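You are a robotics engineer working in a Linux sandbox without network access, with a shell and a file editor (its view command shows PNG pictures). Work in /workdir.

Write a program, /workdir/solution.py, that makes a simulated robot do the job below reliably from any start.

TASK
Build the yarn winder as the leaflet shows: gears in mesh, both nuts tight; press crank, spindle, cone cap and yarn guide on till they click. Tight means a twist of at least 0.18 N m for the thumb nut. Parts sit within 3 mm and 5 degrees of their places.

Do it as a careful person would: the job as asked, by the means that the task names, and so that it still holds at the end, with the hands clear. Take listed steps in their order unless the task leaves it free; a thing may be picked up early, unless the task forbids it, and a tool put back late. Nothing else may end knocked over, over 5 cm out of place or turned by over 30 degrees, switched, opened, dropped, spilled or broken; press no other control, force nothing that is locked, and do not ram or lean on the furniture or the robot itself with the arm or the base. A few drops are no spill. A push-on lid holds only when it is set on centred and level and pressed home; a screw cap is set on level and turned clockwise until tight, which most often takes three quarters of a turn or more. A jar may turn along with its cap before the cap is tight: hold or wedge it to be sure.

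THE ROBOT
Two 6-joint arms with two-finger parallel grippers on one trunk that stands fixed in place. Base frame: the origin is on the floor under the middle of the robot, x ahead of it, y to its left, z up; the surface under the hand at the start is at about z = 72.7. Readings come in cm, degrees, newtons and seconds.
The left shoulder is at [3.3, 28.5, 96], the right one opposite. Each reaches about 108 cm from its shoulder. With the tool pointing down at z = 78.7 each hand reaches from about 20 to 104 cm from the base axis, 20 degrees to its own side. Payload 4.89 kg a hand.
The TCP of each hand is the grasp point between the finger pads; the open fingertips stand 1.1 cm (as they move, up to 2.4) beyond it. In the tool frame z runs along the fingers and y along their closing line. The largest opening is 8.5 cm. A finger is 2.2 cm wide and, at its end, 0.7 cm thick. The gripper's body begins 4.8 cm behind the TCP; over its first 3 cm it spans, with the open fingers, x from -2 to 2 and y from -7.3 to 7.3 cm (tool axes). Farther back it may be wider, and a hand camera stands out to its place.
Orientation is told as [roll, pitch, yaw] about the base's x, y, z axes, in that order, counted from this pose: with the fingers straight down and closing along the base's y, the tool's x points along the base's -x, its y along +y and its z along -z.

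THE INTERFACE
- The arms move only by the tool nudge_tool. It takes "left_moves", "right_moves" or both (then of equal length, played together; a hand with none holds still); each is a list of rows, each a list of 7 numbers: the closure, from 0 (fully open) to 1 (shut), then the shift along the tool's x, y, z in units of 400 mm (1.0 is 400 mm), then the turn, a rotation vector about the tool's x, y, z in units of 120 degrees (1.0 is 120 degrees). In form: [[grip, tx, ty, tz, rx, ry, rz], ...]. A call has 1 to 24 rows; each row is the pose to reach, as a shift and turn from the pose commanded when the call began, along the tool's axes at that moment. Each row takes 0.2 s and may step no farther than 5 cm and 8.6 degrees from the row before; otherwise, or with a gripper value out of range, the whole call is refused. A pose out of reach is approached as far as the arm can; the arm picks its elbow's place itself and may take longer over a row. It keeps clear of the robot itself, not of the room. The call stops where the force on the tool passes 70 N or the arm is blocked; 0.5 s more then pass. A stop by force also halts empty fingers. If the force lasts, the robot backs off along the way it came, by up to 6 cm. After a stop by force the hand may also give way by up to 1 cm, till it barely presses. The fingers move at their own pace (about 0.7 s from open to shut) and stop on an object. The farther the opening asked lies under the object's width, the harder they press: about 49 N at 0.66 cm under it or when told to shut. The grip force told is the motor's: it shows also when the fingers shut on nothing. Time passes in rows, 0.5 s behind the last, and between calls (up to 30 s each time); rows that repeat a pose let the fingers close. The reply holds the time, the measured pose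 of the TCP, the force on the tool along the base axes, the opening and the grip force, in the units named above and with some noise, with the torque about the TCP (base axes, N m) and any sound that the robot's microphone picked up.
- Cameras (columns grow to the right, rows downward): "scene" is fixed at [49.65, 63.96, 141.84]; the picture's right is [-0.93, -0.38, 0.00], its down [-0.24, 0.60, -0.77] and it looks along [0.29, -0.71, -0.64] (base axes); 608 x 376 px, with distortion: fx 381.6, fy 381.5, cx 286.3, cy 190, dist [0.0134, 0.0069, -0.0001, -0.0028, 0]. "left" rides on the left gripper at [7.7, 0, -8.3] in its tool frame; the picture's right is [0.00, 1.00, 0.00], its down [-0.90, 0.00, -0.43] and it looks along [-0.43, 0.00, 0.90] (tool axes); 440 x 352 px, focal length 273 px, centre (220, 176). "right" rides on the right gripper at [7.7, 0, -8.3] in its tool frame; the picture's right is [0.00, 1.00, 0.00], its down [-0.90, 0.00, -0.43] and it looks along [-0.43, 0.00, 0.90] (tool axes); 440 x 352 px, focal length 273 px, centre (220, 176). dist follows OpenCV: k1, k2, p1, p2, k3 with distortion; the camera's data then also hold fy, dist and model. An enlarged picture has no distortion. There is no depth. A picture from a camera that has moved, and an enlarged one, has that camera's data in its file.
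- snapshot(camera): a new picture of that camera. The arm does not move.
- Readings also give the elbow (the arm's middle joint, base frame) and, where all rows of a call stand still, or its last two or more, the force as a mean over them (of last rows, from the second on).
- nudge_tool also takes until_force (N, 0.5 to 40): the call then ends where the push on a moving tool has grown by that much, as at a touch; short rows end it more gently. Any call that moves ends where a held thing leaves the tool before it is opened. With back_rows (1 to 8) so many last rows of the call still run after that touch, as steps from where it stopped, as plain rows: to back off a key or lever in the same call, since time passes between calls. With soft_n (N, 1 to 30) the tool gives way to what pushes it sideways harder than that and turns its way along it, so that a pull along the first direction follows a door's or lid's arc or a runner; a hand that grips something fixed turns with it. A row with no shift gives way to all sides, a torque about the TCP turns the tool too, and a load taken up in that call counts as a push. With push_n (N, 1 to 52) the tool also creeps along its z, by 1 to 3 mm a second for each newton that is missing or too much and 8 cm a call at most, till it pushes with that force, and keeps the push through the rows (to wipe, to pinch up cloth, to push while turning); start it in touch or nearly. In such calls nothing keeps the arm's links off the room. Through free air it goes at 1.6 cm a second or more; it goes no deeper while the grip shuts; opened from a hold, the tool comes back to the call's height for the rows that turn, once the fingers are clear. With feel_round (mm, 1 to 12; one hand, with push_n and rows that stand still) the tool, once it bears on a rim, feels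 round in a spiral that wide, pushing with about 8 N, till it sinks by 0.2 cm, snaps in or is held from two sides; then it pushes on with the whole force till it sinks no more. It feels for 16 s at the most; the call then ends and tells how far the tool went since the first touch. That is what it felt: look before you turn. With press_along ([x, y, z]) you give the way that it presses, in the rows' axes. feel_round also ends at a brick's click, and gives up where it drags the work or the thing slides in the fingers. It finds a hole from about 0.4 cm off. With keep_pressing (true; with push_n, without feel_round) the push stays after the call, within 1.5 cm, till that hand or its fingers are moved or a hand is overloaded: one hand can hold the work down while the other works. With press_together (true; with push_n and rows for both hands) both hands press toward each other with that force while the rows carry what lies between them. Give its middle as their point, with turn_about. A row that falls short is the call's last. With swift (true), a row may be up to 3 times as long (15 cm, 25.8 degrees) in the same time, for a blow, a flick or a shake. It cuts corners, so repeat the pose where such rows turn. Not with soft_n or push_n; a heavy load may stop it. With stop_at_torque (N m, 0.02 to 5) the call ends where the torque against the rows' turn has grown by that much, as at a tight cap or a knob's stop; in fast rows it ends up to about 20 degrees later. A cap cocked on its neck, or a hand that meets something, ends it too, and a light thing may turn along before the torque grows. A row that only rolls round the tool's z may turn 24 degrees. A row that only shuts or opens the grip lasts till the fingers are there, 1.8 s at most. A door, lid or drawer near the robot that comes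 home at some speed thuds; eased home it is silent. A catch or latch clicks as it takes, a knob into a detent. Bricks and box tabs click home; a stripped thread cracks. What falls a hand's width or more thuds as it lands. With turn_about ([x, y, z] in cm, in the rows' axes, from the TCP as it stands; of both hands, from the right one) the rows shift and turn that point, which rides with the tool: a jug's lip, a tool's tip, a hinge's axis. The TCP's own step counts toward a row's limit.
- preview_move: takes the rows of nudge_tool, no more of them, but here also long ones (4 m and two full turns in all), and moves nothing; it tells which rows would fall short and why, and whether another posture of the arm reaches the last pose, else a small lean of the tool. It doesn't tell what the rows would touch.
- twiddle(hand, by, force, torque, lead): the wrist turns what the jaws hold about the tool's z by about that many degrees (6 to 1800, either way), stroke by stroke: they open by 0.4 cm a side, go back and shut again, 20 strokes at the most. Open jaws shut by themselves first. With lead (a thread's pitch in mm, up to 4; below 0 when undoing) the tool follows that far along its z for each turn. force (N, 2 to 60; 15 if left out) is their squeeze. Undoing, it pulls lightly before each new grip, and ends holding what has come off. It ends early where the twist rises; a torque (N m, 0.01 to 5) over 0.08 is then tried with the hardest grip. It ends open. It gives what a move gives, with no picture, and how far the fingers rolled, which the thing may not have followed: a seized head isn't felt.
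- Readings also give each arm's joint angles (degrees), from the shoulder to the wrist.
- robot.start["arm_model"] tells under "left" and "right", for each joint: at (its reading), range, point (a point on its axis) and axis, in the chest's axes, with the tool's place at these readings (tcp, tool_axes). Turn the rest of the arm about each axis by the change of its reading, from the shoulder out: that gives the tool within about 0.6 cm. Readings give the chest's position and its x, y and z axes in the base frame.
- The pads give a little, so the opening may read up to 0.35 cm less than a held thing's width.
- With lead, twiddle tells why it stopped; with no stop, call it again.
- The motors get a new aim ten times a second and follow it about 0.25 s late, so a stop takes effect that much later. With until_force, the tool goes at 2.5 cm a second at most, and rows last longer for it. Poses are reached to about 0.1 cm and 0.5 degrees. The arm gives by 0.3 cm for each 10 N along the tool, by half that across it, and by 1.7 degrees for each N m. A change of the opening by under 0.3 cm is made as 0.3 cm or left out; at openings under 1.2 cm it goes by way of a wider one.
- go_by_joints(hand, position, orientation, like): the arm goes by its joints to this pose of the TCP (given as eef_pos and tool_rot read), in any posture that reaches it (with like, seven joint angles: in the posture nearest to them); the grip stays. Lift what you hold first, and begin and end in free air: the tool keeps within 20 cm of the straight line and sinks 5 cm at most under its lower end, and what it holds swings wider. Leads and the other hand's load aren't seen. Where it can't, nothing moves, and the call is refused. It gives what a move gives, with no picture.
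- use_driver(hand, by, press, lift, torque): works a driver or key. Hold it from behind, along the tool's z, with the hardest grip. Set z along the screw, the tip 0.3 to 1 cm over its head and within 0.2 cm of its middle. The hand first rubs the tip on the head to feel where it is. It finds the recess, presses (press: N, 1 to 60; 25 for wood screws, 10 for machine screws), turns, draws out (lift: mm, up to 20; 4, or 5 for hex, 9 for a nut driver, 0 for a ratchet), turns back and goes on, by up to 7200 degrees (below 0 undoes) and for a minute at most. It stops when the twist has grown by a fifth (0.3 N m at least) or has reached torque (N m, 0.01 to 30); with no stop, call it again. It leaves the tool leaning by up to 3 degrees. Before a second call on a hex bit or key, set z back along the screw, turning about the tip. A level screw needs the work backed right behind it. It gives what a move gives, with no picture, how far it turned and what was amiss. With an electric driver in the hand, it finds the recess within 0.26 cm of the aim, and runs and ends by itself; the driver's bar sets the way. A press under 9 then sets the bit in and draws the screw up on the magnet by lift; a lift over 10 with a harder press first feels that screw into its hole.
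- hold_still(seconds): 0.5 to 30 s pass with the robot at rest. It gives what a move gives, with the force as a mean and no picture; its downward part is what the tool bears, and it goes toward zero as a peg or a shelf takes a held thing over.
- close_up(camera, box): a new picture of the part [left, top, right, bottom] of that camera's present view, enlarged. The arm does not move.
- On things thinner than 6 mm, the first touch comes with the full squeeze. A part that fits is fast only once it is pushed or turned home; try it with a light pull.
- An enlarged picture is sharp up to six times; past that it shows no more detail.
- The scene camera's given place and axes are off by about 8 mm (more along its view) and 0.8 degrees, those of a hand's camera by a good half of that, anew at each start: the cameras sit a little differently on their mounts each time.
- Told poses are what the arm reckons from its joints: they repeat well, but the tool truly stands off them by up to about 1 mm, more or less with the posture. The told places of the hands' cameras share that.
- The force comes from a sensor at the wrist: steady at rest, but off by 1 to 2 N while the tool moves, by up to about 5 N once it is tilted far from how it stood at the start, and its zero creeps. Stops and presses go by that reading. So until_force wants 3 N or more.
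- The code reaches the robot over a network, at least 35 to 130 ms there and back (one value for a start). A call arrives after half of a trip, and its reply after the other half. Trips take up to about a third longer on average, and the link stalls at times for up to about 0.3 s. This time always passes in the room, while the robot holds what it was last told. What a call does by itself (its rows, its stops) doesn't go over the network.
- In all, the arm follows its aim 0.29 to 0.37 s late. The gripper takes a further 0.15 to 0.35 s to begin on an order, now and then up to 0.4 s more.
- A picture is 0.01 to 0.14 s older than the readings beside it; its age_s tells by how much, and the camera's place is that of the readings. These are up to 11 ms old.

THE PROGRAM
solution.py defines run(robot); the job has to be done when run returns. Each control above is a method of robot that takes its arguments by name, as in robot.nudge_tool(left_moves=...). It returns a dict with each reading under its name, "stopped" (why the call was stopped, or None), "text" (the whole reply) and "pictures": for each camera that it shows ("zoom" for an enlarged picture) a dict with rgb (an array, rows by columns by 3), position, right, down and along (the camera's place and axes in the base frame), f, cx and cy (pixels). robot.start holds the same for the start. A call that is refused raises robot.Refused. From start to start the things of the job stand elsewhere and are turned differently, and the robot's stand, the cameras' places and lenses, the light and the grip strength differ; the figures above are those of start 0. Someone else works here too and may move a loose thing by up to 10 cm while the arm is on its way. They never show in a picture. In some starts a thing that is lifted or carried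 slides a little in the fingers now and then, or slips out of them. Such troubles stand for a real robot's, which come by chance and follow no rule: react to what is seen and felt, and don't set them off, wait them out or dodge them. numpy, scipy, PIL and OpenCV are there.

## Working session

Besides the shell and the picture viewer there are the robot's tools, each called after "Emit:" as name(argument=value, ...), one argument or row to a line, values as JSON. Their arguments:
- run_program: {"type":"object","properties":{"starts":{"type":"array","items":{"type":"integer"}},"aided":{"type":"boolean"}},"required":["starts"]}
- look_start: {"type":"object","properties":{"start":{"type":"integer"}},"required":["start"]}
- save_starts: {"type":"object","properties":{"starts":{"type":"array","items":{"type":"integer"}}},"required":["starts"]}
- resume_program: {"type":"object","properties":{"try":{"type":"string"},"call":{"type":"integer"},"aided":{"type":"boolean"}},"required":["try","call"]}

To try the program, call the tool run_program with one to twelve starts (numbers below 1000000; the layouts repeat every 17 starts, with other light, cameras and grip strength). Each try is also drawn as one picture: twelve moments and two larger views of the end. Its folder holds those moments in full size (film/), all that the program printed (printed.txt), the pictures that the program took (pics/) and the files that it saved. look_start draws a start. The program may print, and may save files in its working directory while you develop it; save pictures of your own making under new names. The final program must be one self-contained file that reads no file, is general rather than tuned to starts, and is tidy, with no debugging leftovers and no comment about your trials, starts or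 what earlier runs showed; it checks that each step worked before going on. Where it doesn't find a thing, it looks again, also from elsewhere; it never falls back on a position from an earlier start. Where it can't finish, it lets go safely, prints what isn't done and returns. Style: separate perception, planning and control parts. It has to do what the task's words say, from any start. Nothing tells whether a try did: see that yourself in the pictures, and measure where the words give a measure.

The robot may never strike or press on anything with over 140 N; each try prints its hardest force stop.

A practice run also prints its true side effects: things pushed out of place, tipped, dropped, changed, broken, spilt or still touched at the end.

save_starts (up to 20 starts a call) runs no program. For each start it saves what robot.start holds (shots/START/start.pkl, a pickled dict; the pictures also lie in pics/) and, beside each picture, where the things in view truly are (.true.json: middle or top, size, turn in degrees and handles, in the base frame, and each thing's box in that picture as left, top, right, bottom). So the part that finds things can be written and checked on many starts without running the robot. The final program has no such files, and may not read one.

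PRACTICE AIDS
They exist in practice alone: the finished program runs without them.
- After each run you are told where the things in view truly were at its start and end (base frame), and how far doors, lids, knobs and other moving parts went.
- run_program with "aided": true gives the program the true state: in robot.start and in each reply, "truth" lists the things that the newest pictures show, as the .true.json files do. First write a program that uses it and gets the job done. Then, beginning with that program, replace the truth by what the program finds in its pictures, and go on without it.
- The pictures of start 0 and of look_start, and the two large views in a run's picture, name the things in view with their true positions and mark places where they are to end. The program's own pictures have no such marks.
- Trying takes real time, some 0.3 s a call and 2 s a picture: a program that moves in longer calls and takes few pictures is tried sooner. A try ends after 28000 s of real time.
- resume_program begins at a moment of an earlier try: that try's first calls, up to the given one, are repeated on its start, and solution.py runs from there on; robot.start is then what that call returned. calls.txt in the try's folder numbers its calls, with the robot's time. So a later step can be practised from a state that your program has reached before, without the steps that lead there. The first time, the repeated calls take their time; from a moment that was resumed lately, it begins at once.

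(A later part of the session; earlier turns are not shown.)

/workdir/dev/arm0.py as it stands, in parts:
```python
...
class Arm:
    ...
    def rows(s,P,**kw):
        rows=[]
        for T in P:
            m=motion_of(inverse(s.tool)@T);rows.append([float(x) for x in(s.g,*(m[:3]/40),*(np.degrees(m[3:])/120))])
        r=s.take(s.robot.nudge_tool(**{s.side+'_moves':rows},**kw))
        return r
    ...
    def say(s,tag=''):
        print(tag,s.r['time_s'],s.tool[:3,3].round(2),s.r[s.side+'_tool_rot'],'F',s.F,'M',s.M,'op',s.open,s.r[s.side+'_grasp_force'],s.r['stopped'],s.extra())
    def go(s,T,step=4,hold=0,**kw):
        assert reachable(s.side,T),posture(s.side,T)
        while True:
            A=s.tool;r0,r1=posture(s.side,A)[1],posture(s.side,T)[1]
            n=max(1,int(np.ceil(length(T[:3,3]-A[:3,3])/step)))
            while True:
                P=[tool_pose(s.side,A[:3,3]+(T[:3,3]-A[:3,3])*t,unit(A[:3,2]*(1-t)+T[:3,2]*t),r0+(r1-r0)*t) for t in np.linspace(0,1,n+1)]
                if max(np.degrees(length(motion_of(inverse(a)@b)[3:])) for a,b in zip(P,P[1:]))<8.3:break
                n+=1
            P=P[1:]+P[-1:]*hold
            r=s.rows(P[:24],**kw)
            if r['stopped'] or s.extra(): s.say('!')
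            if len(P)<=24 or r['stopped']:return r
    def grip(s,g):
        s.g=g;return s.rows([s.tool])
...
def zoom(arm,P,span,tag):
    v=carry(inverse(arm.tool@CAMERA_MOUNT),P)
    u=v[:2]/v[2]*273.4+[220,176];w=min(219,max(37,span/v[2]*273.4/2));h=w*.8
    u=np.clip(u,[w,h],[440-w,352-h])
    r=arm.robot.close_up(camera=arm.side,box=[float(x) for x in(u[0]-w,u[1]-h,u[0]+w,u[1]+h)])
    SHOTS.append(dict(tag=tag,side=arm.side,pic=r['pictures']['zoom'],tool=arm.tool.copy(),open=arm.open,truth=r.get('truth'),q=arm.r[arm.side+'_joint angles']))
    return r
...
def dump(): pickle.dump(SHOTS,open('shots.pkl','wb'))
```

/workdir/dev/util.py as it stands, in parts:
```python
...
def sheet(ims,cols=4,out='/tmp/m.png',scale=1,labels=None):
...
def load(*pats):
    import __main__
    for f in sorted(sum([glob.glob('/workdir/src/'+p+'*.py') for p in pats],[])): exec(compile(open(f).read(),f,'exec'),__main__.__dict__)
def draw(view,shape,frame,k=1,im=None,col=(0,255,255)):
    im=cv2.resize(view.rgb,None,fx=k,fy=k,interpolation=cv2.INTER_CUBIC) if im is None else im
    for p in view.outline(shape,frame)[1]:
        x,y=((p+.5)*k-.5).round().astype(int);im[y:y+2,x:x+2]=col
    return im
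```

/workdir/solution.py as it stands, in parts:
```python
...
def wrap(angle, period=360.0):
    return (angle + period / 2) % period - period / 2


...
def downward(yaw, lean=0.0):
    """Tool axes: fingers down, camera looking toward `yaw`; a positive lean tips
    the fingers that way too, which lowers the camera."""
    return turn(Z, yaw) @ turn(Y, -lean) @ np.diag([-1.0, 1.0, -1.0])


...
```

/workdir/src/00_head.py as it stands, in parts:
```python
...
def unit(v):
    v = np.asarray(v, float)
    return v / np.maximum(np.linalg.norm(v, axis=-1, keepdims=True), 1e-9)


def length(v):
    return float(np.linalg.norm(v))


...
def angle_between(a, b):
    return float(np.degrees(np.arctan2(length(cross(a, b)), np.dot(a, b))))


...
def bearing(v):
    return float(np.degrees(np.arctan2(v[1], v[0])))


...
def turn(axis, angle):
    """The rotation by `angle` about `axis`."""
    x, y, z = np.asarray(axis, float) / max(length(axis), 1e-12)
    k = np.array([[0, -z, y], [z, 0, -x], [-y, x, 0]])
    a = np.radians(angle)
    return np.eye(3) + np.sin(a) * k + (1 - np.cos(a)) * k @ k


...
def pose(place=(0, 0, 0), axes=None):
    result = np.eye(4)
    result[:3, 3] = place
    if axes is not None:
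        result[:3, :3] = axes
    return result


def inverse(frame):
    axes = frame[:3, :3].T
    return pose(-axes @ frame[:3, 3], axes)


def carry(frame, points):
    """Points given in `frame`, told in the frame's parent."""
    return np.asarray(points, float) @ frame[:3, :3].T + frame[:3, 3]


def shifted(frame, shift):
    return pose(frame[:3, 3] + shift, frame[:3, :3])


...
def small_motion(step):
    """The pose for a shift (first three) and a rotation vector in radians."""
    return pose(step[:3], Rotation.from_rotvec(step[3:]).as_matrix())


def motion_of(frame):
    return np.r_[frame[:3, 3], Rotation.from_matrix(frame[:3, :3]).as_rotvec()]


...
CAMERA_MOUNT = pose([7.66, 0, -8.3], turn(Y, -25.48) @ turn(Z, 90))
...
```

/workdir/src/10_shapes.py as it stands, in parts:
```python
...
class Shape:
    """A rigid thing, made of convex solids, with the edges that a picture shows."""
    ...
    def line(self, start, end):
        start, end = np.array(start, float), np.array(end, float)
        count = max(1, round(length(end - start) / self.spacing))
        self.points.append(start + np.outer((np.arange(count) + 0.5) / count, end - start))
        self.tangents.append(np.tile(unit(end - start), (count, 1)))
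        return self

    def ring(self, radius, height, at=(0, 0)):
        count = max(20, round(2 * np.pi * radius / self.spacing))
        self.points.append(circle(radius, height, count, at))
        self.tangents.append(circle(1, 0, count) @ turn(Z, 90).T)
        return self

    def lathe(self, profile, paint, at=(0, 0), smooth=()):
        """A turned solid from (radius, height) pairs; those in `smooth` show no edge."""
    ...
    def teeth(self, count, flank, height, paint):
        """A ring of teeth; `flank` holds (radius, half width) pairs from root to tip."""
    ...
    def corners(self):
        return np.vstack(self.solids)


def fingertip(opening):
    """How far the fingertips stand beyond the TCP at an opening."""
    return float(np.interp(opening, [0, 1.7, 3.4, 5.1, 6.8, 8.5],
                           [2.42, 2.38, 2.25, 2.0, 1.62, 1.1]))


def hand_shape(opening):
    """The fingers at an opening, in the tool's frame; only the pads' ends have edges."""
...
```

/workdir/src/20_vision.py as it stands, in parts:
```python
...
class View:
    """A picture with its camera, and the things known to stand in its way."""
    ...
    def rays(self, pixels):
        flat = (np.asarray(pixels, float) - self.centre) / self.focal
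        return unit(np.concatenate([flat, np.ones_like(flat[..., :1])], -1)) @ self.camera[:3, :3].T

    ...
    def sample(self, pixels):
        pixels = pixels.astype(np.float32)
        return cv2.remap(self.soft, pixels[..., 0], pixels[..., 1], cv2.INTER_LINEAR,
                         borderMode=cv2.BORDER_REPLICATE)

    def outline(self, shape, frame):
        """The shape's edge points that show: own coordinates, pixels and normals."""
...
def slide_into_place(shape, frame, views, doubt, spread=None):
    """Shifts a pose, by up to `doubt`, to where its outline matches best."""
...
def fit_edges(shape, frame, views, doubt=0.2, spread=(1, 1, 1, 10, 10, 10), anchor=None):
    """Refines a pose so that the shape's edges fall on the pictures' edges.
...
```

View /tmp/m.png

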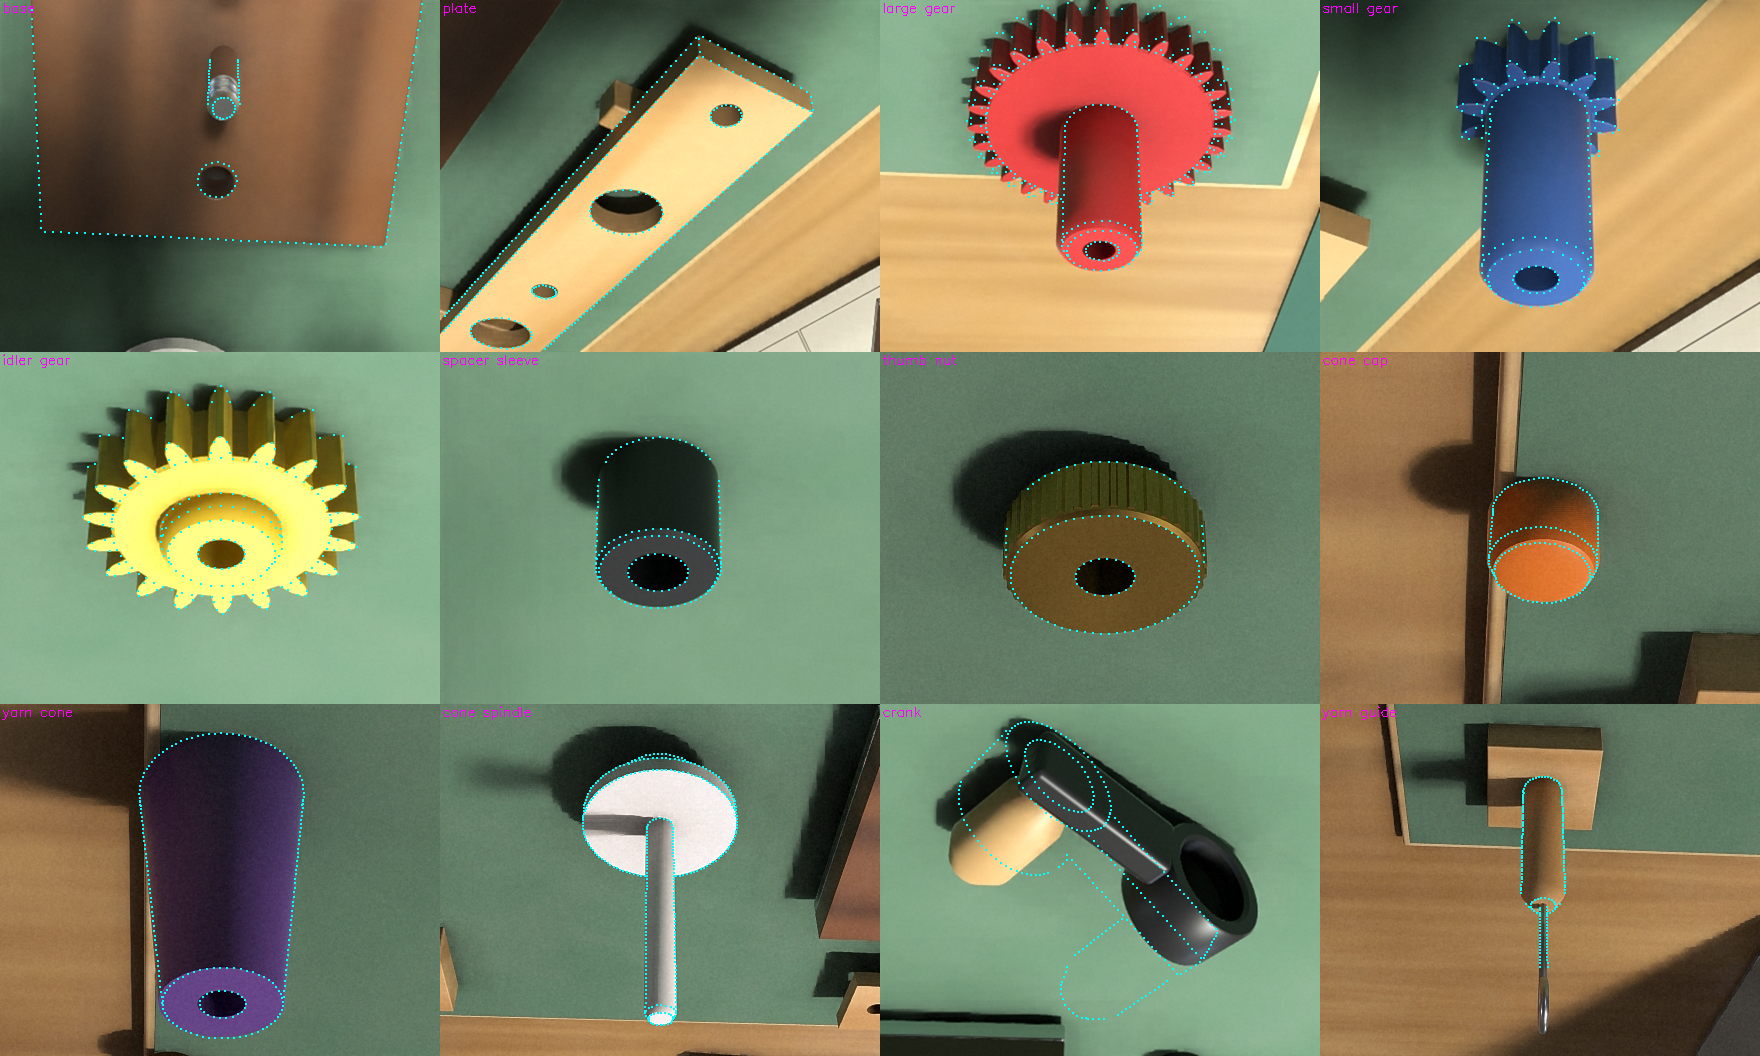

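```bash
cd /workdir && cat > dev/geom.py <<'E'
exec(open('dev/util.py').read());load('0','10','2')
from scipy.optimize import least_squares
import json
S=pickle.load(open('runs/006_start7/shots.pkl','rb'))
P=pickle.load(open('/tmp/P.pkl','rb'))
G="Shape(0.15).lathe([(root,0),(root,h)],None,smooth=(0,1)).lathe([(r,h),(r,H-c),(r2,H)],None,smooth=(1,)).teeth(%d,[(root,w0),(mid,w1),(tip,w2)],h,None).ring(b,H)"
def post(x,t):return f".lathe([(r,D),(r,{t}-.15),(r2,{t})],None,({x},0),smooth=(0,1))"
M={
'base':("Shape(0.12).box([-L,-W,lo],[L,W,D],None)"+''.join(post(*a) for a in[('x0','t0'),('x1','6.6'),('x2','t2'),('x3','6.6'),('x4','t0')])+".ring(s,D,(x5,0))",dict(L=13.8,W=5.5,lo=.8,D=2.4,r=.4,r2=.28,x0=-11.4,x1=-5.9,x2=-.1,x3=3.6,x4=7.8,x5=11.7,s=.56,t0=6.4,t2=5.5)),
'plate':("Shape(0.15).box([-L,-W,0],[L,W,h],None)"+''.join(f".ring({r},h,({x},0)).ring({r},0,({x},0))" for r,x in[('a','x0'),('b','x1'),('c','x2'),('b','x3'),('a','x4')]),dict(L=11.1,W=2,h=.8,a=.45,b=1.2,c=.45,x0=-9.6,x1=-4.1,x2=1.7,x3=5.4,x4=9.6)),
'large gear':(G%30,dict(root=3.2,h=1.2,r=1.05,H=5.3,c=.2,r2=.88,w0=.17,mid=3.48,w1=.15,tip=3.72,w2=.06,b=.44)),
'small gear':(G%12,dict(root=1.18,h=1.2,r=1.05,H=5.3,c=.2,r2=.88,w0=.17,mid=1.46,w1=.15,tip=1.7,w2=.06,b=.44)),
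'idler gear':(G%18,dict(root=1.98,h=1.2,r=1.08,H=1.7,c=.2,r2=.95,w0=.17,mid=2.26,w1=.15,tip=2.5,w2=.06,b=.44)),
'spacer sleeve':("Shape(0.1).lathe([(r0,0),(r,c),(r,H-c),(r2,H)],None,smooth=(1,)).ring(b,H)",dict(r0=.83,r=.88,c=.08,H=1.8,r2=.83,b=.43)),
'thumb nut':("Shape(0.12).lathe([(r2,h),(r,h+c),(r,H-c),(r2,H)],None,smooth=(1,2)).ring(b,H)",dict(r2=1.34,r=1.42,h=.4,c=.1,H=1.4,b=.42)),
'cone cap':("Shape(0.1).lathe([(r,0),(r,H-c),(r2,H)],None,smooth=(1,))",dict(r=1.1,c=.3,H=1.6,r2=1.)),
'yarn cone':("Shape().lathe([(r,0),(r2,H)],None).ring(b,H)",dict(r=2.2,r2=1.35,H=6.8,b=.52)),
'cone spindle':("Shape().lathe([(a,0),(a,h)],None).lathe([(R,h),(R,h2)],None).lathe([(r,h2),(r,H-c),(r2,H)],None,smooth=(1,))",dict(a=1.6,h=1.6,R=2.8,h2=2.2,r=.47,c=.2,r2=.37,H=10.2)),
'crank':("Shape().lathe([(r2,0),(r,.1),(r,h-.1),(r3,h)],None,smooth=(1,2)).ring(b,0).box([-L,-w,z0],[-1.4,w,z1],None).lathe([(k0,z1),(k,z2),(k,z3),(k1,H)],None,(-x,0),smooth=(1,2))",dict(r2=1.55,r3=1.55,r=1.6,h=1.9,b=1.05,L=5.4,w=.7,z0=.1,z1=.9,k0=.6,k=.95,z2=1.5,z3=3.5,k1=.6,H=4.2,x=4.55)),
'yarn guide':("Shape().lathe([(r,1.2),(r,z1),(r2,z2)],None,smooth=(1,)).lathe([(w,z2),(w,11.3)],None,smooth=(0,1))",dict(r=.9,z1=7.6,r2=.5,z2=8.2,w=.15)),
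}
R=turn(Z,48)@turn(Y,-8)@turn(X,90);best=None
mk=lambda n,**k:eval(M[n][0],{**globals(),**M[n][1],**k})
for s in S:s['v']=View(s['pic'],None,[(hand_shape(s['open']),s['tool'])])
sh=mk('crank')
for yaw in (48,228):
  for sg in(90,-90):
    R=turn(Z,yaw)@turn(Y,-8)@turn(X,sg);F=pose([58.2,12,74.3]-R@[-1.95,0,2.1],R);v=S[15]['v']
    f=fit_edges(sh,slide_into_place(sh,F,[v],1),[v])
    if best is None or f.support>best[0]:best=(f.support,F)
P['crank']=best[1]
for n,per in(('large gear',12),('small gear',30)):
    v=[s['v'] for s in S if s['tag']==n][1];sh=mk(n)
    res=[(fit_edges(sh,slide_into_place(sh,P[n]@pose(axes=turn(Z,a)),[v],1),[v],.1,(1,1,1,1,1,3)).support,a) for a in np.arange(0,per,per/6)];print(n,res)
    P[n]=P[n]@pose(axes=turn(Z,max(res)[1]))
C={'left':np.eye(4),'right':np.eye(4)}
def score(sh,L):
    t=[]
    for s in L:
        v=s['v'];own,px,nn=v.outline(sh,s['f'].frame)
        if len(own)<5:continue
        g=np.linalg.norm(v.sample((px+nn*.8)[None])-v.sample((px-nn*.8)[None]),axis=2)[0];t.append(g/(g+25))
    return np.concatenate(t).mean()
for it in range(5):
    for n in M:
        sh=mk(n)
        for s in S:
            if s['tag']!=n:continue
            v=s['v'];v.camera=v.told@C[s['side']]
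            F=slide_into_place(sh,P[n],[v],1) if it==0 else P[n]
            s['f']=fit_edges(sh,F,[v],.15,(.3,.3,.3,*[2 if n=='crank' or it==0 else .5]*2,3));s['M']=inverse(v.camera)@s['f'].frame
            cov=np.linalg.inv(s['f'].information+np.eye(6)*1e-2)+np.diag([.02**2]*3+[np.radians(.03)**2]*3)
            ray=unit(carry(inverse(s['f'].frame),v.eye));cov[:3,:3]+=np.outer(ray,ray)*(.3 if it<3 else .1)**2
            s['W']=np.linalg.cholesky(np.linalg.inv(cov)).T
    for side in C:
        L=[s for s in S if s['side']==side and 'M' in s];N=sorted({s['tag'] for s in L})
        def res(x,raw=False):
            c=C[side]@small_motion(x[:6]);B={n:P[n]@small_motion(x[6+6*i:12+6*i]) for i,n in enumerate(N)}
            if raw:return c,B
            return np.concatenate([s['W']@motion_of(inverse(s['v'].told@c@s['M'])@B[s['tag']]) for s in L])
        o=least_squares(res,np.zeros(6+6*len(N)),loss='soft_l1',max_nfev=15);C[side],B=res(o.x,True);P.update(B)
        m=motion_of(C[side]);print(it,side,m[:3],np.degrees(m[3:]),np.sqrt(np.mean(o.fun**2)))
    for n in M:
        L=[s for s in S if s['tag']==n];sh=mk(n);E=[]
        for s in L:
            v=s['v'];v.camera=v.told@C[s['side']]
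            f=fit_edges(sh,P[n],[v],.1,(.04,.04,.04,.03,.03,.03));d=f.frame[:3,3]-P[n][:3,3];ray=unit(v.rays([220,176]));d-=ray*(d@ray)
            f.frame=shifted(P[n],d);s['f']=f;E.append(length(d))
        if it:
          for k,x in M[n][1].items():
            c=x+np.linspace(-1,1,13)*([0,.24,.09,.06,.03][it])*(2 if n=='base' and it==1 else 1)*(.3 if abs(x)<.35 else 1)
            M[n][1][k]=round(float(c[np.argmax([score(mk(n,**{k:y}),L) for y in c])]),3)
        if it>=3:print(n,P[n][:3,3],round(angle_between(P[n][:3,2],Z),2),round(bearing(P[n][:3,0]),2),'rms',np.sqrt(np.mean(np.square(E))).round(3),'sup',np.mean([s['f'].support for s in L]).round(2),M[n][1] if it==4 else '')
pickle.dump((C,P,M),open('dev/cal7.pkl','wb'))
E
time python3 dev/geom.py
```

```text
large gear [(0.33167019941847764, np.float64(0.0)), (0.33132653312117194, np.float64(2.0)), (0.34334260271875855, np.float64(4.0)), (0.3323441825441952, np.float64(6.0)), (0.3390680941122345, np.float64(8.0)), (0.33244889971024466, np.float64(10.0))]
small gear [(0.6288991464041581, np.float64(0.0)), (0.6198262664206995, np.float64(5.0)), (0.4540938965826633, np.float64(10.0)), (0.45457545982647346, np.float64(15.0)), (0.45067551772147363, np.float64(20.0)), (0.6300120064865035, np.float64(25.0))]
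0 left [ 0.205 -0.078 -0.085] [-0.384 -0.301  0.112] 2.8744487004765062
0 right [-0.039  0.022 -0.057] [ 0.532 -0.007 -0.018] 3.9474599088790883
1 left [ 0.214 -0.074 -0.084] [-0.389 -0.323  0.114] 2.6329581050388753
1 right [ 0.003  0.153 -0.033] [ 0.775 -0.088 -0.032] 2.532035988039297
2 left [ 0.215 -0.072 -0.092] [-0.382 -0.322  0.098] 2.0800490454735687
2 right [-0.033 -0.02  -0.098] [ 0.459 -0.018 -0.003] 1.475954780552692
3 left [ 0.216 -0.082 -0.056] [-0.381 -0.325  0.089] 1.7099142667661456
3 right [-0.032 -0.083 -0.103] [ 0.345 -0.017 -0.003] 1.6137385891898497
base [71.67  -3.233 72.949] 0.15 -93.17 rms 0.039 sup 0.78 
plate [83.157 -3.881 74.278] 0.49 -93.16 rms 0.023 sup 0.95 
large gear [86.459 29.488 73.004] 0.07 -151.53 rms 0.021 sup 0.51 
small gear [87.452 12.096 73.007] 0.14 -12.02 rms 0.015 sup 0.8 
idler gear [72.275 22.343 73.037] 0.12 -179.85 rms 0.016 sup 0.88 
spacer sleeve [70.155 14.752 73.051] 0.46 74.74 rms 0.02 sup 0.79 
thumb nut [ 59.543 -23.418  73.061] 0.1 29.21 rms 0.017 sup 0.88 
cone cap [ 74.247 -42.45   72.905] 0.72 168.98 rms 0.03 sup 0.76 
yarn cone [ 59.615 -40.565  73.055] 0.12 148.27 rms 0.022 sup 0.81 
cone spindle [ 69.502 -24.197  73.008] 0.4 -86.8 rms 0.026 sup 0.84 
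crank [57.921 14.845 74.618] 90.1 48.19 rms 0.022 sup 0.66 
yarn guide [ 80.864 -36.825  73.345] 0.09 -71.51 rms 0.03 sup 0.79 
4 left [ 0.223 -0.077 -0.042] [-0.365 -0.336  0.084] 1.5717713756152016
4 right [-0.045 -0.136 -0.134] [ 0.224  0.011 -0.02 ] 1.605163090580274
base [71.668 -3.237 72.952] 0.19 -93.17 rms 0.032 sup 0.8 {'L': 13.785, 'W': 5.49, 'lo': 0.415, 'D': 2.385, 'r': 0.39, 'r2': 0.296, 'x0': -11.495, 'x1': -5.96, 'x2': -0.136, 'x3': 3.64, 'x4': 7.815, 'x5': 11.795, 's': 0.545, 't0': 6.415, 't2': 5.51}
plate [83.16  -3.874 74.266] 0.24 -93.16 rms 0.019 sup 0.96 {'L': 11.11, 'W': 2.01, 'h': 0.8, 'a': 0.465, 'b': 1.185, 'c': 0.49, 'x0': -9.65, 'x1': -4.13, 'x2': 1.655, 'x3': 5.47, 'x4': 9.65}
large gear [86.46  29.489 73.001] 0.1 -151.52 rms 0.02 sup 0.52 {'root': 3.205, 'h': 1.23, 'r': 1.095, 'H': 5.36, 'c': 0.15, 'r2': 0.955, 'w0': 0.237, 'mid': 3.23, 'w1': 0.07, 'tip': 3.6, 'w2': 0.082, 'b': 0.415}
small gear [87.45  12.097 73.009] 0.15 -12.01 rms 0.015 sup 0.8 {'root': 1.235, 'h': 1.215, 'r': 1.1, 'H': 5.35, 'c': 0.155, 'r2': 0.955, 'w0': 0.2, 'mid': 1.6, 'w1': 0.138, 'tip': 1.73, 'w2': 0.034, 'b': 0.42}
idler gear [72.276 22.345 73.042] 0.12 -179.85 rms 0.016 sup 0.89 {'root': 1.975, 'h': 1.19, 'r': 1.105, 'H': 1.7, 'c': 0.08, 'r2': 0.955, 'w0': 0.197, 'mid': 2.23, 'w1': 0.174, 'tip': 2.48, 'w2': 0.066, 'b': 0.42}
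spacer sleeve [70.141 14.751 73.043] 0.56 63.28 rms 0.02 sup 0.83 {'r0': 0.41, 'r': 0.67, 'c': 0.028, 'H': 1.8, 'r2': 0.85, 'b': 0.44}
thumb nut [ 59.541 -23.419  73.059] 0.08 55.04 rms 0.016 sup 0.9 {'r2': 1.39, 'r': 1.495, 'h': 0.405, 'c': 0.059, 'H': 1.4, 'b': 0.43}
cone cap [ 74.248 -42.445  72.941] 0.93 153.64 rms 0.034 sup 0.75 {'r': 1.09, 'c': 0.301, 'H': 1.6, 'r2': 0.98}
yarn cone [ 59.611 -40.564  73.061] 0.1 146.24 rms 0.022 sup 0.83 {'r': 2.215, 'r2': 1.45, 'H': 6.785, 'b': 0.55}
cone spindle [ 69.51  -24.197  73.02 ] 0.39 -87.08 rms 0.025 sup 0.85 {'a': 1.22, 'h': 1.595, 'R': 2.81, 'h2': 2.2, 'r': 0.228, 'c': 0.203, 'r2': 0.435, 'H': 10.2}
crank [57.929 14.845 74.613] 90.05 48.04 rms 0.02 sup 0.67 {'r2': 1.565, 'r3': 1.3, 'r': 1.6, 'h': 1.85, 'b': 1.225, 'L': 5.47, 'w': 0.745, 'z0': 0.061, 'z1': 0.895, 'k0': 0.58, 'k': 0.935, 'z2': 1.68, 'z3': 3.64, 'k1': 0.615, 'H': 4.24, 'x': 4.505}
yarn guide [ 80.861 -36.823  73.386] 0.12 -70.92 rms 0.03 sup 0.77 {'r': 0.9, 'z1': 7.58, 'r2': 0.206, 'z2': 7.94, 'w': 0.165}
real	2m43.710s
user	2m46.432s
sys	0m0.955s
```

```bash
cd /workdir && cat > src/15_parts.py <<'E'
# ---------------------------------------------------------------------------
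# The kit
# ---------------------------------------------------------------------------

DECK = 2.4
STUDS = (-11.5, 7.8)
LARGE_AXLE, IDLER_AXLE, SMALL_AXLE, GUIDE_SOCKET = -5.99, -0.19, 3.61, 11.8


def gear_shape(count, height, paint):
    tip, root = count / 8 + 0.23, count / 8 - 0.28
    flank = [(root, 0.19), (tip - 0.22, 0.165), (tip, 0.06)]
    shape = Shape(0.2).lathe([(root, 0), (root, 1.2)], paint, smooth=(0, 1))
    shape.lathe([(1.1, 1.2), (1.1, height - 0.15), (0.95, height)], paint, smooth=(1,))
    return shape.teeth(count, flank, 1.2, paint).ring(0.425, height).ring(0.425, 0)


def base_shape():
    shape = Shape(0.25).box([-13.8, -5.5, 0.4], [13.8, 5.5, DECK], None, edges=False)
    rim = [(-13.8, -5.5, DECK), (13.8, -5.5, DECK), (13.8, 5.5, DECK), (-13.8, 5.5, DECK)]
    for start, end in zip(rim, rim[1:] + rim[:1]):
        shape.line(start, end)
    for x, top in ((STUDS[0], 6.4), (LARGE_AXLE, 6.6), (IDLER_AXLE, 5.5), (SMALL_AXLE, 6.6),
                   (STUDS[1], 6.4)):
        shape.lathe([(0.4, DECK), (0.4, top - 0.15), (0.3, top)], None, (x, 0), smooth=(0, 1))
    return shape.ring(0.545, DECK, (GUIDE_SOCKET, 0))


def plate_shape():
    shape = Shape(0.25).box([-11.1, -2, 0], [11.1, 2, 0.8], "wood")
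    middle = np.mean(STUDS)
    for x, radius in ((STUDS[0], 0.47), (LARGE_AXLE, 1.19), (IDLER_AXLE, 0.49), (SMALL_AXLE, 1.19),
                      (STUDS[1], 0.47)):
        shape.ring(radius, 0.8, (x - middle, 0)).ring(radius, 0, (x - middle, 0))
    return shape


SH = {
 'base': base_shape(), 'plate': plate_shape(),
 'large gear': gear_shape(28, 5.35, 'red'),
 'small gear': gear_shape(12, 5.35, 'blue'),
 'idler gear': gear_shape(18, 1.7, 'yellow'),
 'spacer sleeve': Shape(0.1).lathe([(0.85,0),(0.895,0.05),(0.895,1.75),(0.85,1.8)],'black',smooth=(1,)).ring(0.44,1.8).ring(0.44,0),
 'thumb nut': Shape(0.12).lathe([(0.8,0),(0.8,0.4)],'brass').lathe([(1.39,0.4),(1.47,0.48),(1.47,1.32),(1.39,1.4)],'brass',smooth=(1,2)).ring(0.43,1.4).ring(0.43,0),
 'cone cap': Shape(0.1).lathe([(1.1,0),(1.1,1.3),(0.98,1.6)],'orange',smooth=(1,)).ring(0.53,0),
 'yarn cone': Shape().lathe([(2.2,0),(1.45,6.8)],'purple').ring(0.55,6.8).ring(0.55,0),
 'cone spindle': Shape().lathe([(1.6,0),(1.6,1.6)],'white').lathe([(2.8,1.6),(2.8,2.2)],'white').lathe([(0.5,2.2),(0.5,10.0),(0.4,10.2)],'white',smooth=(1,)).ring(1.22,0),
 'crank': Shape().lathe([(1.55,0),(1.6,0.08),(1.6,1.77),(1.53,1.85)],'black',smooth=(1,2)).ring(1.22,0).box([-5.47,-0.75,0.07],[-1.4,0.75,0.9],'black').lathe([(0.6,0.9),(0.95,1.65),(0.95,3.6),(0.61,4.24)],'wood',(-4.5,0),smooth=(1,2)),
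 'yarn guide': Shape().lathe([(0.9,1.2),(0.9,7.5),(0.5,8.1)],'wood',smooth=(1,)).lathe([(0.15,8.1),(0.15,11.3)],None,smooth=(0,1)),
}


E
cat > /tmp/a.py <<'E'
exec(open('dev/util.py').read());load('0','1','2')
S=pickle.load(open('runs/006_start7/shots.pkl','rb'))
C,P,M=pickle.load(open('dev/cal7.pkl','rb'))
ims=[]
for s in S:s['v']=View(s['pic'],C[s['side']])
def pads(op,t=.68,w=1.1):
    sh=Shape(.1);tip=fingertip(op)
    for side in(-1,1):sh.box([-w,side*op/2,tip-3.75],[w,side*(op/2+t),tip],None)
    return sh
for i in (70,82,91):
    s=S[i];ims.append(draw(s['v'],pads(s['open']),s['v'].told@inverse(CAMERA_MOUNT)))
for n,I in (('large gear',[28]),('cone spindle',[101,104]),('yarn guide',[125,126]),('crank',[14,18]),('base',[38,53])):
    V=[s['v'] for s in S if s['tag']==n]
    if n=='large gear':P[n]=pose(P[n][:3,3],turn(Z,-156))
    f=fit_edges(SH[n],P[n],V,.1);print(n,f.support,f.frame[:3,3],bearing(f.frame[:3,0]))
    for i in I:ims.append(draw(S[i]['v'],SH[n],f.frame))
sheet(ims)
E
python3 /tmp/a.py
```

```text
large gear 0.7953634849627745 [86.469 29.483 73.031] -155.7839487307966
cone spindle 0.7855587263721909 [ 69.503 -24.189  73.029] -103.72947026842759
yarn guide 0.7409043219613347 [ 80.86  -36.817  73.365] -73.97322288643151
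crank 0.5766948743611937 [57.915 14.851 74.621] 48.19264670849403
base 0.707821023196242 [71.664 -3.259 72.947] -93.14482753082424
```

View /tmp/m.png

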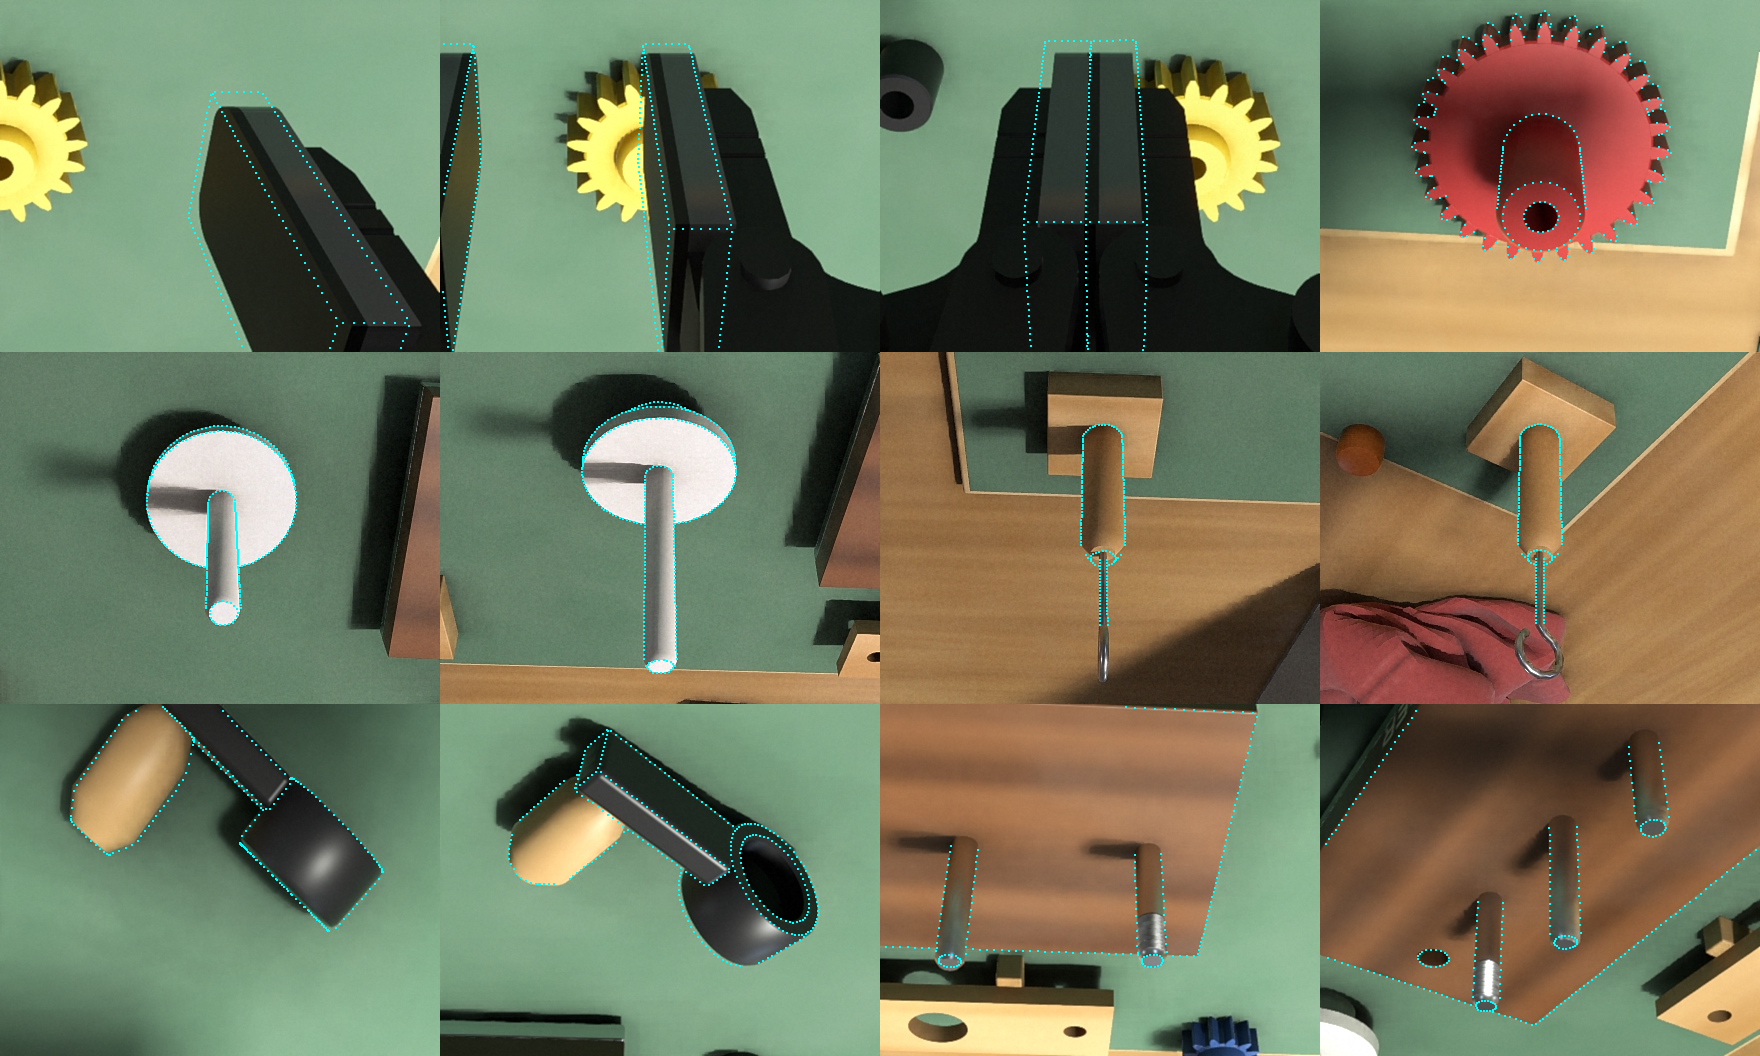

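```bash
cd /workdir && cat > dev/exp0.py <<'E'
np.set_printoptions(suppress=True,precision=3,linewidth=150)
CAL={'left':small_motion(np.r_[0.223,-0.077,-0.042,np.radians([-0.365,-0.336,0.084])]),'right':small_motion(np.r_[-0.045,-0.136,-0.134,np.radians([0.224,0.011,-0.02])])}
B=pose([71.668,-3.24,73.0],turn(Z,-93.16))
def look(A,P,span,tag=''):
    r=zoom(A,P,span,tag);return View(r['pictures']['zoom'],CAL[A.side],[(hand_shape(A.open),A.tool)])
def settle(A,T,verbose=False):
    A.go(T,hold=1)
    for i in range(4):
        e=motion_of(inverse(T)@A.tool)
        if verbose:print('   settle',e[:3],np.degrees(e[3:]))
        if length(e[:3])<.02 and length(e[3:])<.002:break
        A.rows([T,T])
def save(v,sh,F,name):
    im=v.rgb.copy()
    for x,y in v.outline(sh,F)[1].round().astype(int):im[y,x]=(0,255,255)
    cv2.imwrite(name+'.png',im[...,::-1])
def pick(A,n,F,h,w,yaw,lean=0):
    sh=SH[n];R=downward(yaw,lean)
    T=pose(carry(F,[0,0,h])-fingertip(w)*R[:,2],R)
    A.g=max(0,1-(w+2)/8.5)
    A.go(pose(np.r_[A.tool[:2,3],max(A.tool[2,3],92)],A.tool[:3,:3]))
    A.go(pose(np.r_[T[:2,3],max(92,T[2,3]+10)],R),hold=1)
    v=look(A,carry(F,sh.corners.mean(0)),1.5*np.ptp(sh.corners,axis=0).max()+2,n)
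    sp=(1,1,.01,.1,.1,3)
    f=fit_edges(sh,slide_into_place(sh,F,[v],.3,sp),[v],.1,sp);print(n,'table',f.support,motion_of(inverse(F)@f.frame));F=f.frame
    T=pose(carry(F,[0,0,h])-fingertip(w)*R[:,2],R)
    settle(A,shifted(T,2*Z));settle(A,T,True);G=inverse(A.tool)@F
    A.grip(1-(w-.6)/8.5);A.say('grip')
    A.go(shifted(T,2*Z),step=.5);A.say('lift');A.go(shifted(T,11*Z),hold=1)
    return inhand(A,n,G)
def inhand(A,n,G):
    sh=SH[n];F=A.tool@G
    v=look(A,carry(F,sh.corners.mean(0)),1.3*np.ptp(sh.corners,axis=0).max()+1,'hand '+n)
    sp=(.15,.15,.08,1,1,4)
    f=fit_edges(sh,slide_into_place(sh,F,[v],.3,sp),[v],.1,sp);G2=inverse(A.tool)@f.frame
    print(n,'hand',f.support,G2[:3,3],G2[:3,3]-G[:3,3],np.degrees(G2[:2,2]),np.degrees(motion_of(inverse(G)@G2)[5]));save(v,sh,f.frame,'hand_%s_%d'%(n,A.r['time_s']))
    return G2
def insert(A,n,G,goal,entry,force=8,release=True):
    T=goal@inverse(G)
    A.go(pose(np.r_[T[:2,3],A.tool[2,3]],T[:3,:3]))
    settle(A,shifted(T,(entry+.4)*Z),True);A.say('over')
    for dz in (entry-.6,-.3):
        r=A.go(shifted(A.tool,(T[2,3]+dz-A.tool[2,3])*Z),step=.2,until_force=force);A.say('down');print('   left',A.tool[:3,3]-T[:3,3])
        if r['stopped']:break
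    if release:
        A.grip(1-(A.open+1.2)/8.5);A.go(shifted(A.tool,8*Z),hold=1)
        v=look(A,carry(goal,[0,0,1]),14,'done '+n);save(v,SH[n],goal,'done_%s_%d'%(n,A.r['time_s']))
def at(x,z,yaw):return pose(carry(B,[x,0,z]),turn(Z,yaw))
def spin(G,yaw): return bearing((downward(yaw)@G[:3,:3])[:,0])
def near(y,want,per):return y+wrap(want-y,per)
def up(x,y,yaw,z=73.02):return pose([x,y,z],turn(Z,yaw))
E
cat src/[012]*.py dev/arm0.py dev/exp0.py > solution.py; cat >> solution.py <<'E'
def run(robot):
  try:
    L=Arm(robot,'left');R=Arm(robot,'right');by=-93.16
    R.go(pose([45,-55,107],downward(0)))
    G=pick(L,'large gear',up(86.46,29.49,-155.8),3.2,2.2,0)
    y1=spin(G,0);insert(L,'large gear',G,at(LARGE_AXLE,DECK,y1),4.2)
    G=pick(L,'idler gear',up(72.28,22.35,-179.85),.25,4.85,0)
    y2=near(spin(G,by),by+180-(y1-by)*28/18+10,20);insert(L,'idler gear',G,at(IDLER_AXLE,DECK,y2),3.1)
    G=pick(L,'small gear',up(87.45,12.1,-12),3.2,2.2,0)
    y3=near(spin(G,by),by+180-(y2-by)*18/12+15,30);insert(L,'small gear',G,at(SMALL_AXLE,DECK,y3),4.2)
    for p,x in(((70.14,14.75),STUDS[0]),((63.3,-7.4),STUDS[1])):
        G=pick(L,'spacer sleeve',up(*p,0),.5,1.8,0)
        insert(L,'spacer sleeve',G,at(x,DECK,spin(G,by)),4.0)
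    G=pick(L,'plate',up(83.16,-3.87,by,74.22),-.3,4,by)
    insert(L,'plate',G,at(np.mean(STUDS),DECK+1.8,by),3.55)
  finally: dump()
E
sed -i "s/r\['stopped'\] or s.extra(): s.say('!')/False: pass/; s/s.r\['stopped'\],s.extra())/[x[:70] if 'row' in x[:18] else x for x in s.extra()])/; s/assert reachable(s.side,T),/assert reachable(s.side,T,.2),/" dev/arm0.py solution.py; sed -i 's/92/88/g' dev/exp0.py; sed -i 's/\[2,3\],92)/[2,3],88)/; s/max(92,/max(88,/' solution.py
```

```text
(no output)
```

Emit:
run_program(
  starts=[7],
  aided=true,
)

```text
start 7: the program ran to its end; ended at 232 s after 169 calls; force stops 0; side effects: none; picture: runs/007_start7/film.png
truly, at the start (base frame, cm): large gear middle [86.5, 29.5, 75.7], turned -156.0 degrees; idler gear middle [72.3, 22.4, 73.9], turned -180.0 degrees; small gear middle [87.4, 12.2, 75.7], turned -42.0 degrees; spacer sleeve middle [63.3, -7.4, 73.9], turned -105.0 degrees; spacer sleeve middle [70.1, 14.8, 73.9], turned 156.0 degrees; bridge plate middle [83.2, -3.8, 74.6], turned -93.0 degrees; yarn cone middle [59.6, -40.5, 76.4], turned 151.0 degrees; thumb nut middle [59.6, -23.4, 73.7], turned 25.0 degrees; thumb nut middle [52.5, -4.6, 73.7], turned 122.0 degrees; crank middle [58.2, 12.0, 74.3], turned 48.0 degrees; cone spindle middle [69.5, -24.1, 78.1], turned -93.0 degrees; cone cap middle [74.2, -42.4, 73.8], turned 146.0 degrees; yarn guide middle [80.9, -36.8, 80.2], turned -93.0 degrees; winder base middle [71.7, -3.2, 76.3], turned -93.0 degrees; green project board middle [70.2, -3.1, 73.4], turned -93.0 degrees; red shorts middle [85.5, -62.0, 75.5], its own corners (two of the hem, then the upper outer ends) [[81.0, -60.7, 72.3], [81.2, -73.7, 72.2], [91.6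, -74.1, 72.7], [95.0, -59.5, 72.3]], the middle of its top edge [87.1, -69.6, 72.3], 18% lying open
truly, at the end (base frame, cm): large gear middle [72.0, 2.8, 78.0], turned -156.0 degrees; idler gear middle [71.7, -3.0, 76.2], turned 95.0 degrees; small gear middle [71.5, -6.9, 78.0], turned -150.0 degrees; spacer sleeve middle [71.3, -11.0, 76.2], turned 152.0 degrees; spacer sleeve middle [72.3, 8.3, 76.2], turned 62.0 degrees; bridge plate middle [71.8, -1.3, 77.5], turned -93.0 degrees; yarn cone middle [59.6, -40.5, 76.4], turned 151.0 degrees; thumb nut middle [59.6, -23.4, 73.7], turned 25.0 degrees; thumb nut middle [52.5, -4.6, 73.7], turned 122.0 degrees; crank middle [58.2, 12.0, 74.3], turned 48.0 degrees; cone spindle middle [69.5, -24.1, 78.1], turned -93.0 degrees; cone cap middle [74.2, -42.4, 73.8], turned 146.0 degrees; yarn guide middle [80.9, -36.8, 80.2], turned -93.0 degrees; winder base middle [71.7, -3.2, 76.3], turned -93.0 degrees; green project board middle [70.2, -3.1, 73.4], turned -93.0 degrees; yarn winder leaflet middle [104.7, -2.8, 85.4], turned -98.0 degrees
table 0.818428580598061 [ 0.056 -0.026  0.002 -0.001  0.     0.009]
   settle [-0.014 -0.005 -0.036] [ 0.201 -0.399  0.401]
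   settle [-0.014 -0.015 -0.016] [-0.1  0.  -0.1]
   settle [-0.024 -0.025  0.064] [-0.1  0.  -0.1]
   settle [-0.034 -0.015 -0.066] [ 0.3    0.3   -0.101]
grip 177.1 [63.29 -7.39 75.82] [0.1, 0.0, 0.1] F [-0.2 -0.1  0.2] M [ 0.05 -0.04 -0.02] op 1.71 30.3 []
lift 178.8 [63.44 -7.49 77.9 ] [0.1, 0.0, 0.1] F [-0.3  0.  -0.2] M [-0.01 -0.06 -0.03] op 1.71 30.3 []
spacer sleeve hand 0.7923733523218319 [ 0.011 -0.026  2.676] [ 0.077  0.015 -0.122] [-0.355  0.324] -0.0016060357286710645
   settle [-0.057 -0.006  0.026] [ 0.022 -0.243 -0.263]
   settle [ 0.018  0.08  -0.014] [-0.274  0.153  0.239]
   settle [-0.001 -0.09   0.025] [-0.274  0.153  0.239]
   settle [-0.004  0.041  0.026] [ 0.623 -0.045 -0.262]
over 189.3 [ 71.21 -10.97  82.52] [0.4, -0.3, -93.4] F [ 0.  -0.5  0. ] M [ 0.06  0.01 -0.02] op 1.71 30.1 []
down 191.2 [ 71.26 -11.    81.43] [0.4, -0.3, -93.4] F [-0.4 -0.3  0.3] M [ 0.03 -0.07  0.01] op 1.71 30.6 []
   left [0.011 0.024 3.354]
down 193.5 [ 71.29 -10.98  80.64] [0.4, -0.3, -93.4] F [ 0.4  0.  -0.2] M [-0.01  0.04 -0.02] op 1.71 30.6 ['stopped in row 8 (left hand): the force on the tool changed by as much']
   left [0.041 0.044 2.564]
plate table 0.8965484641776466 [ 0.004 -0.003  0.017 -0.    -0.003 -0.001]
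   settle [-0.047 -0.034  0.029] [ 0.2   0.1  -0.16]
   settle [0.036 0.021 0.019] [ 0.2   0.1  -0.16]
   settle [0.036 0.021 0.029] [-0.199 -0.201  0.34 ]
   settle [-0.036 -0.025 -0.091] [-0.099  0.5   -0.16 ]
grip 212.8 [83.14 -3.89 76.06] [0.0, -0.3, -93.4] F [-0.6  0.   0. ] M [-0.02 -0.07 -0.03] op 4.0 35.7 []
lift 214.5 [83.17 -3.9  78.11] [-0.4, 0.0, -92.9] F [-0.3 -0.4 -0.6] M [ 0.04 -0.04 -0.05] op 4.0 36.6 []
plate hand 0.8561214877225749 [0.024 0.007 1.725] [ 0.008  0.    -0.078] [-0.19   0.017] -0.05797333858419406
   settle [-0.059  0.012 -0.045] [ 0.017 -0.11   0.098]
   settle [-0.028  0.03  -0.035] [ 0.015 -0.109 -0.401]
   settle [ 0.058 -0.045  0.005] [-0.283  0.29   0.099]
   settle [-0.07  -0.008  0.005] [0.417 0.091 0.098]
over 223.2 [71.79 -1.38 82.86] [0.0, -0.3, -93.4] F [-0.3  0.1 -0.2] M [-0.04 -0.05 -0.01] op 4.0 36.1 []
down 224.9 [71.75 -1.34 81.86] [0.0, -0.3, -93.4] F [-0.1 -0.4  0. ] M [ 0.02 -0.03 -0.01] op 4.0 35.8 []
   left [-0.012  0.071  2.935]
down 229.0 [71.78 -1.37 78.97] [0.0, -0.3, -93.4] F [-1.4  0.5  6.5] M [ 0.06  0.04 -0.05] op 4.0 35.7 []
   left [0.018 0.041 0.045]
```

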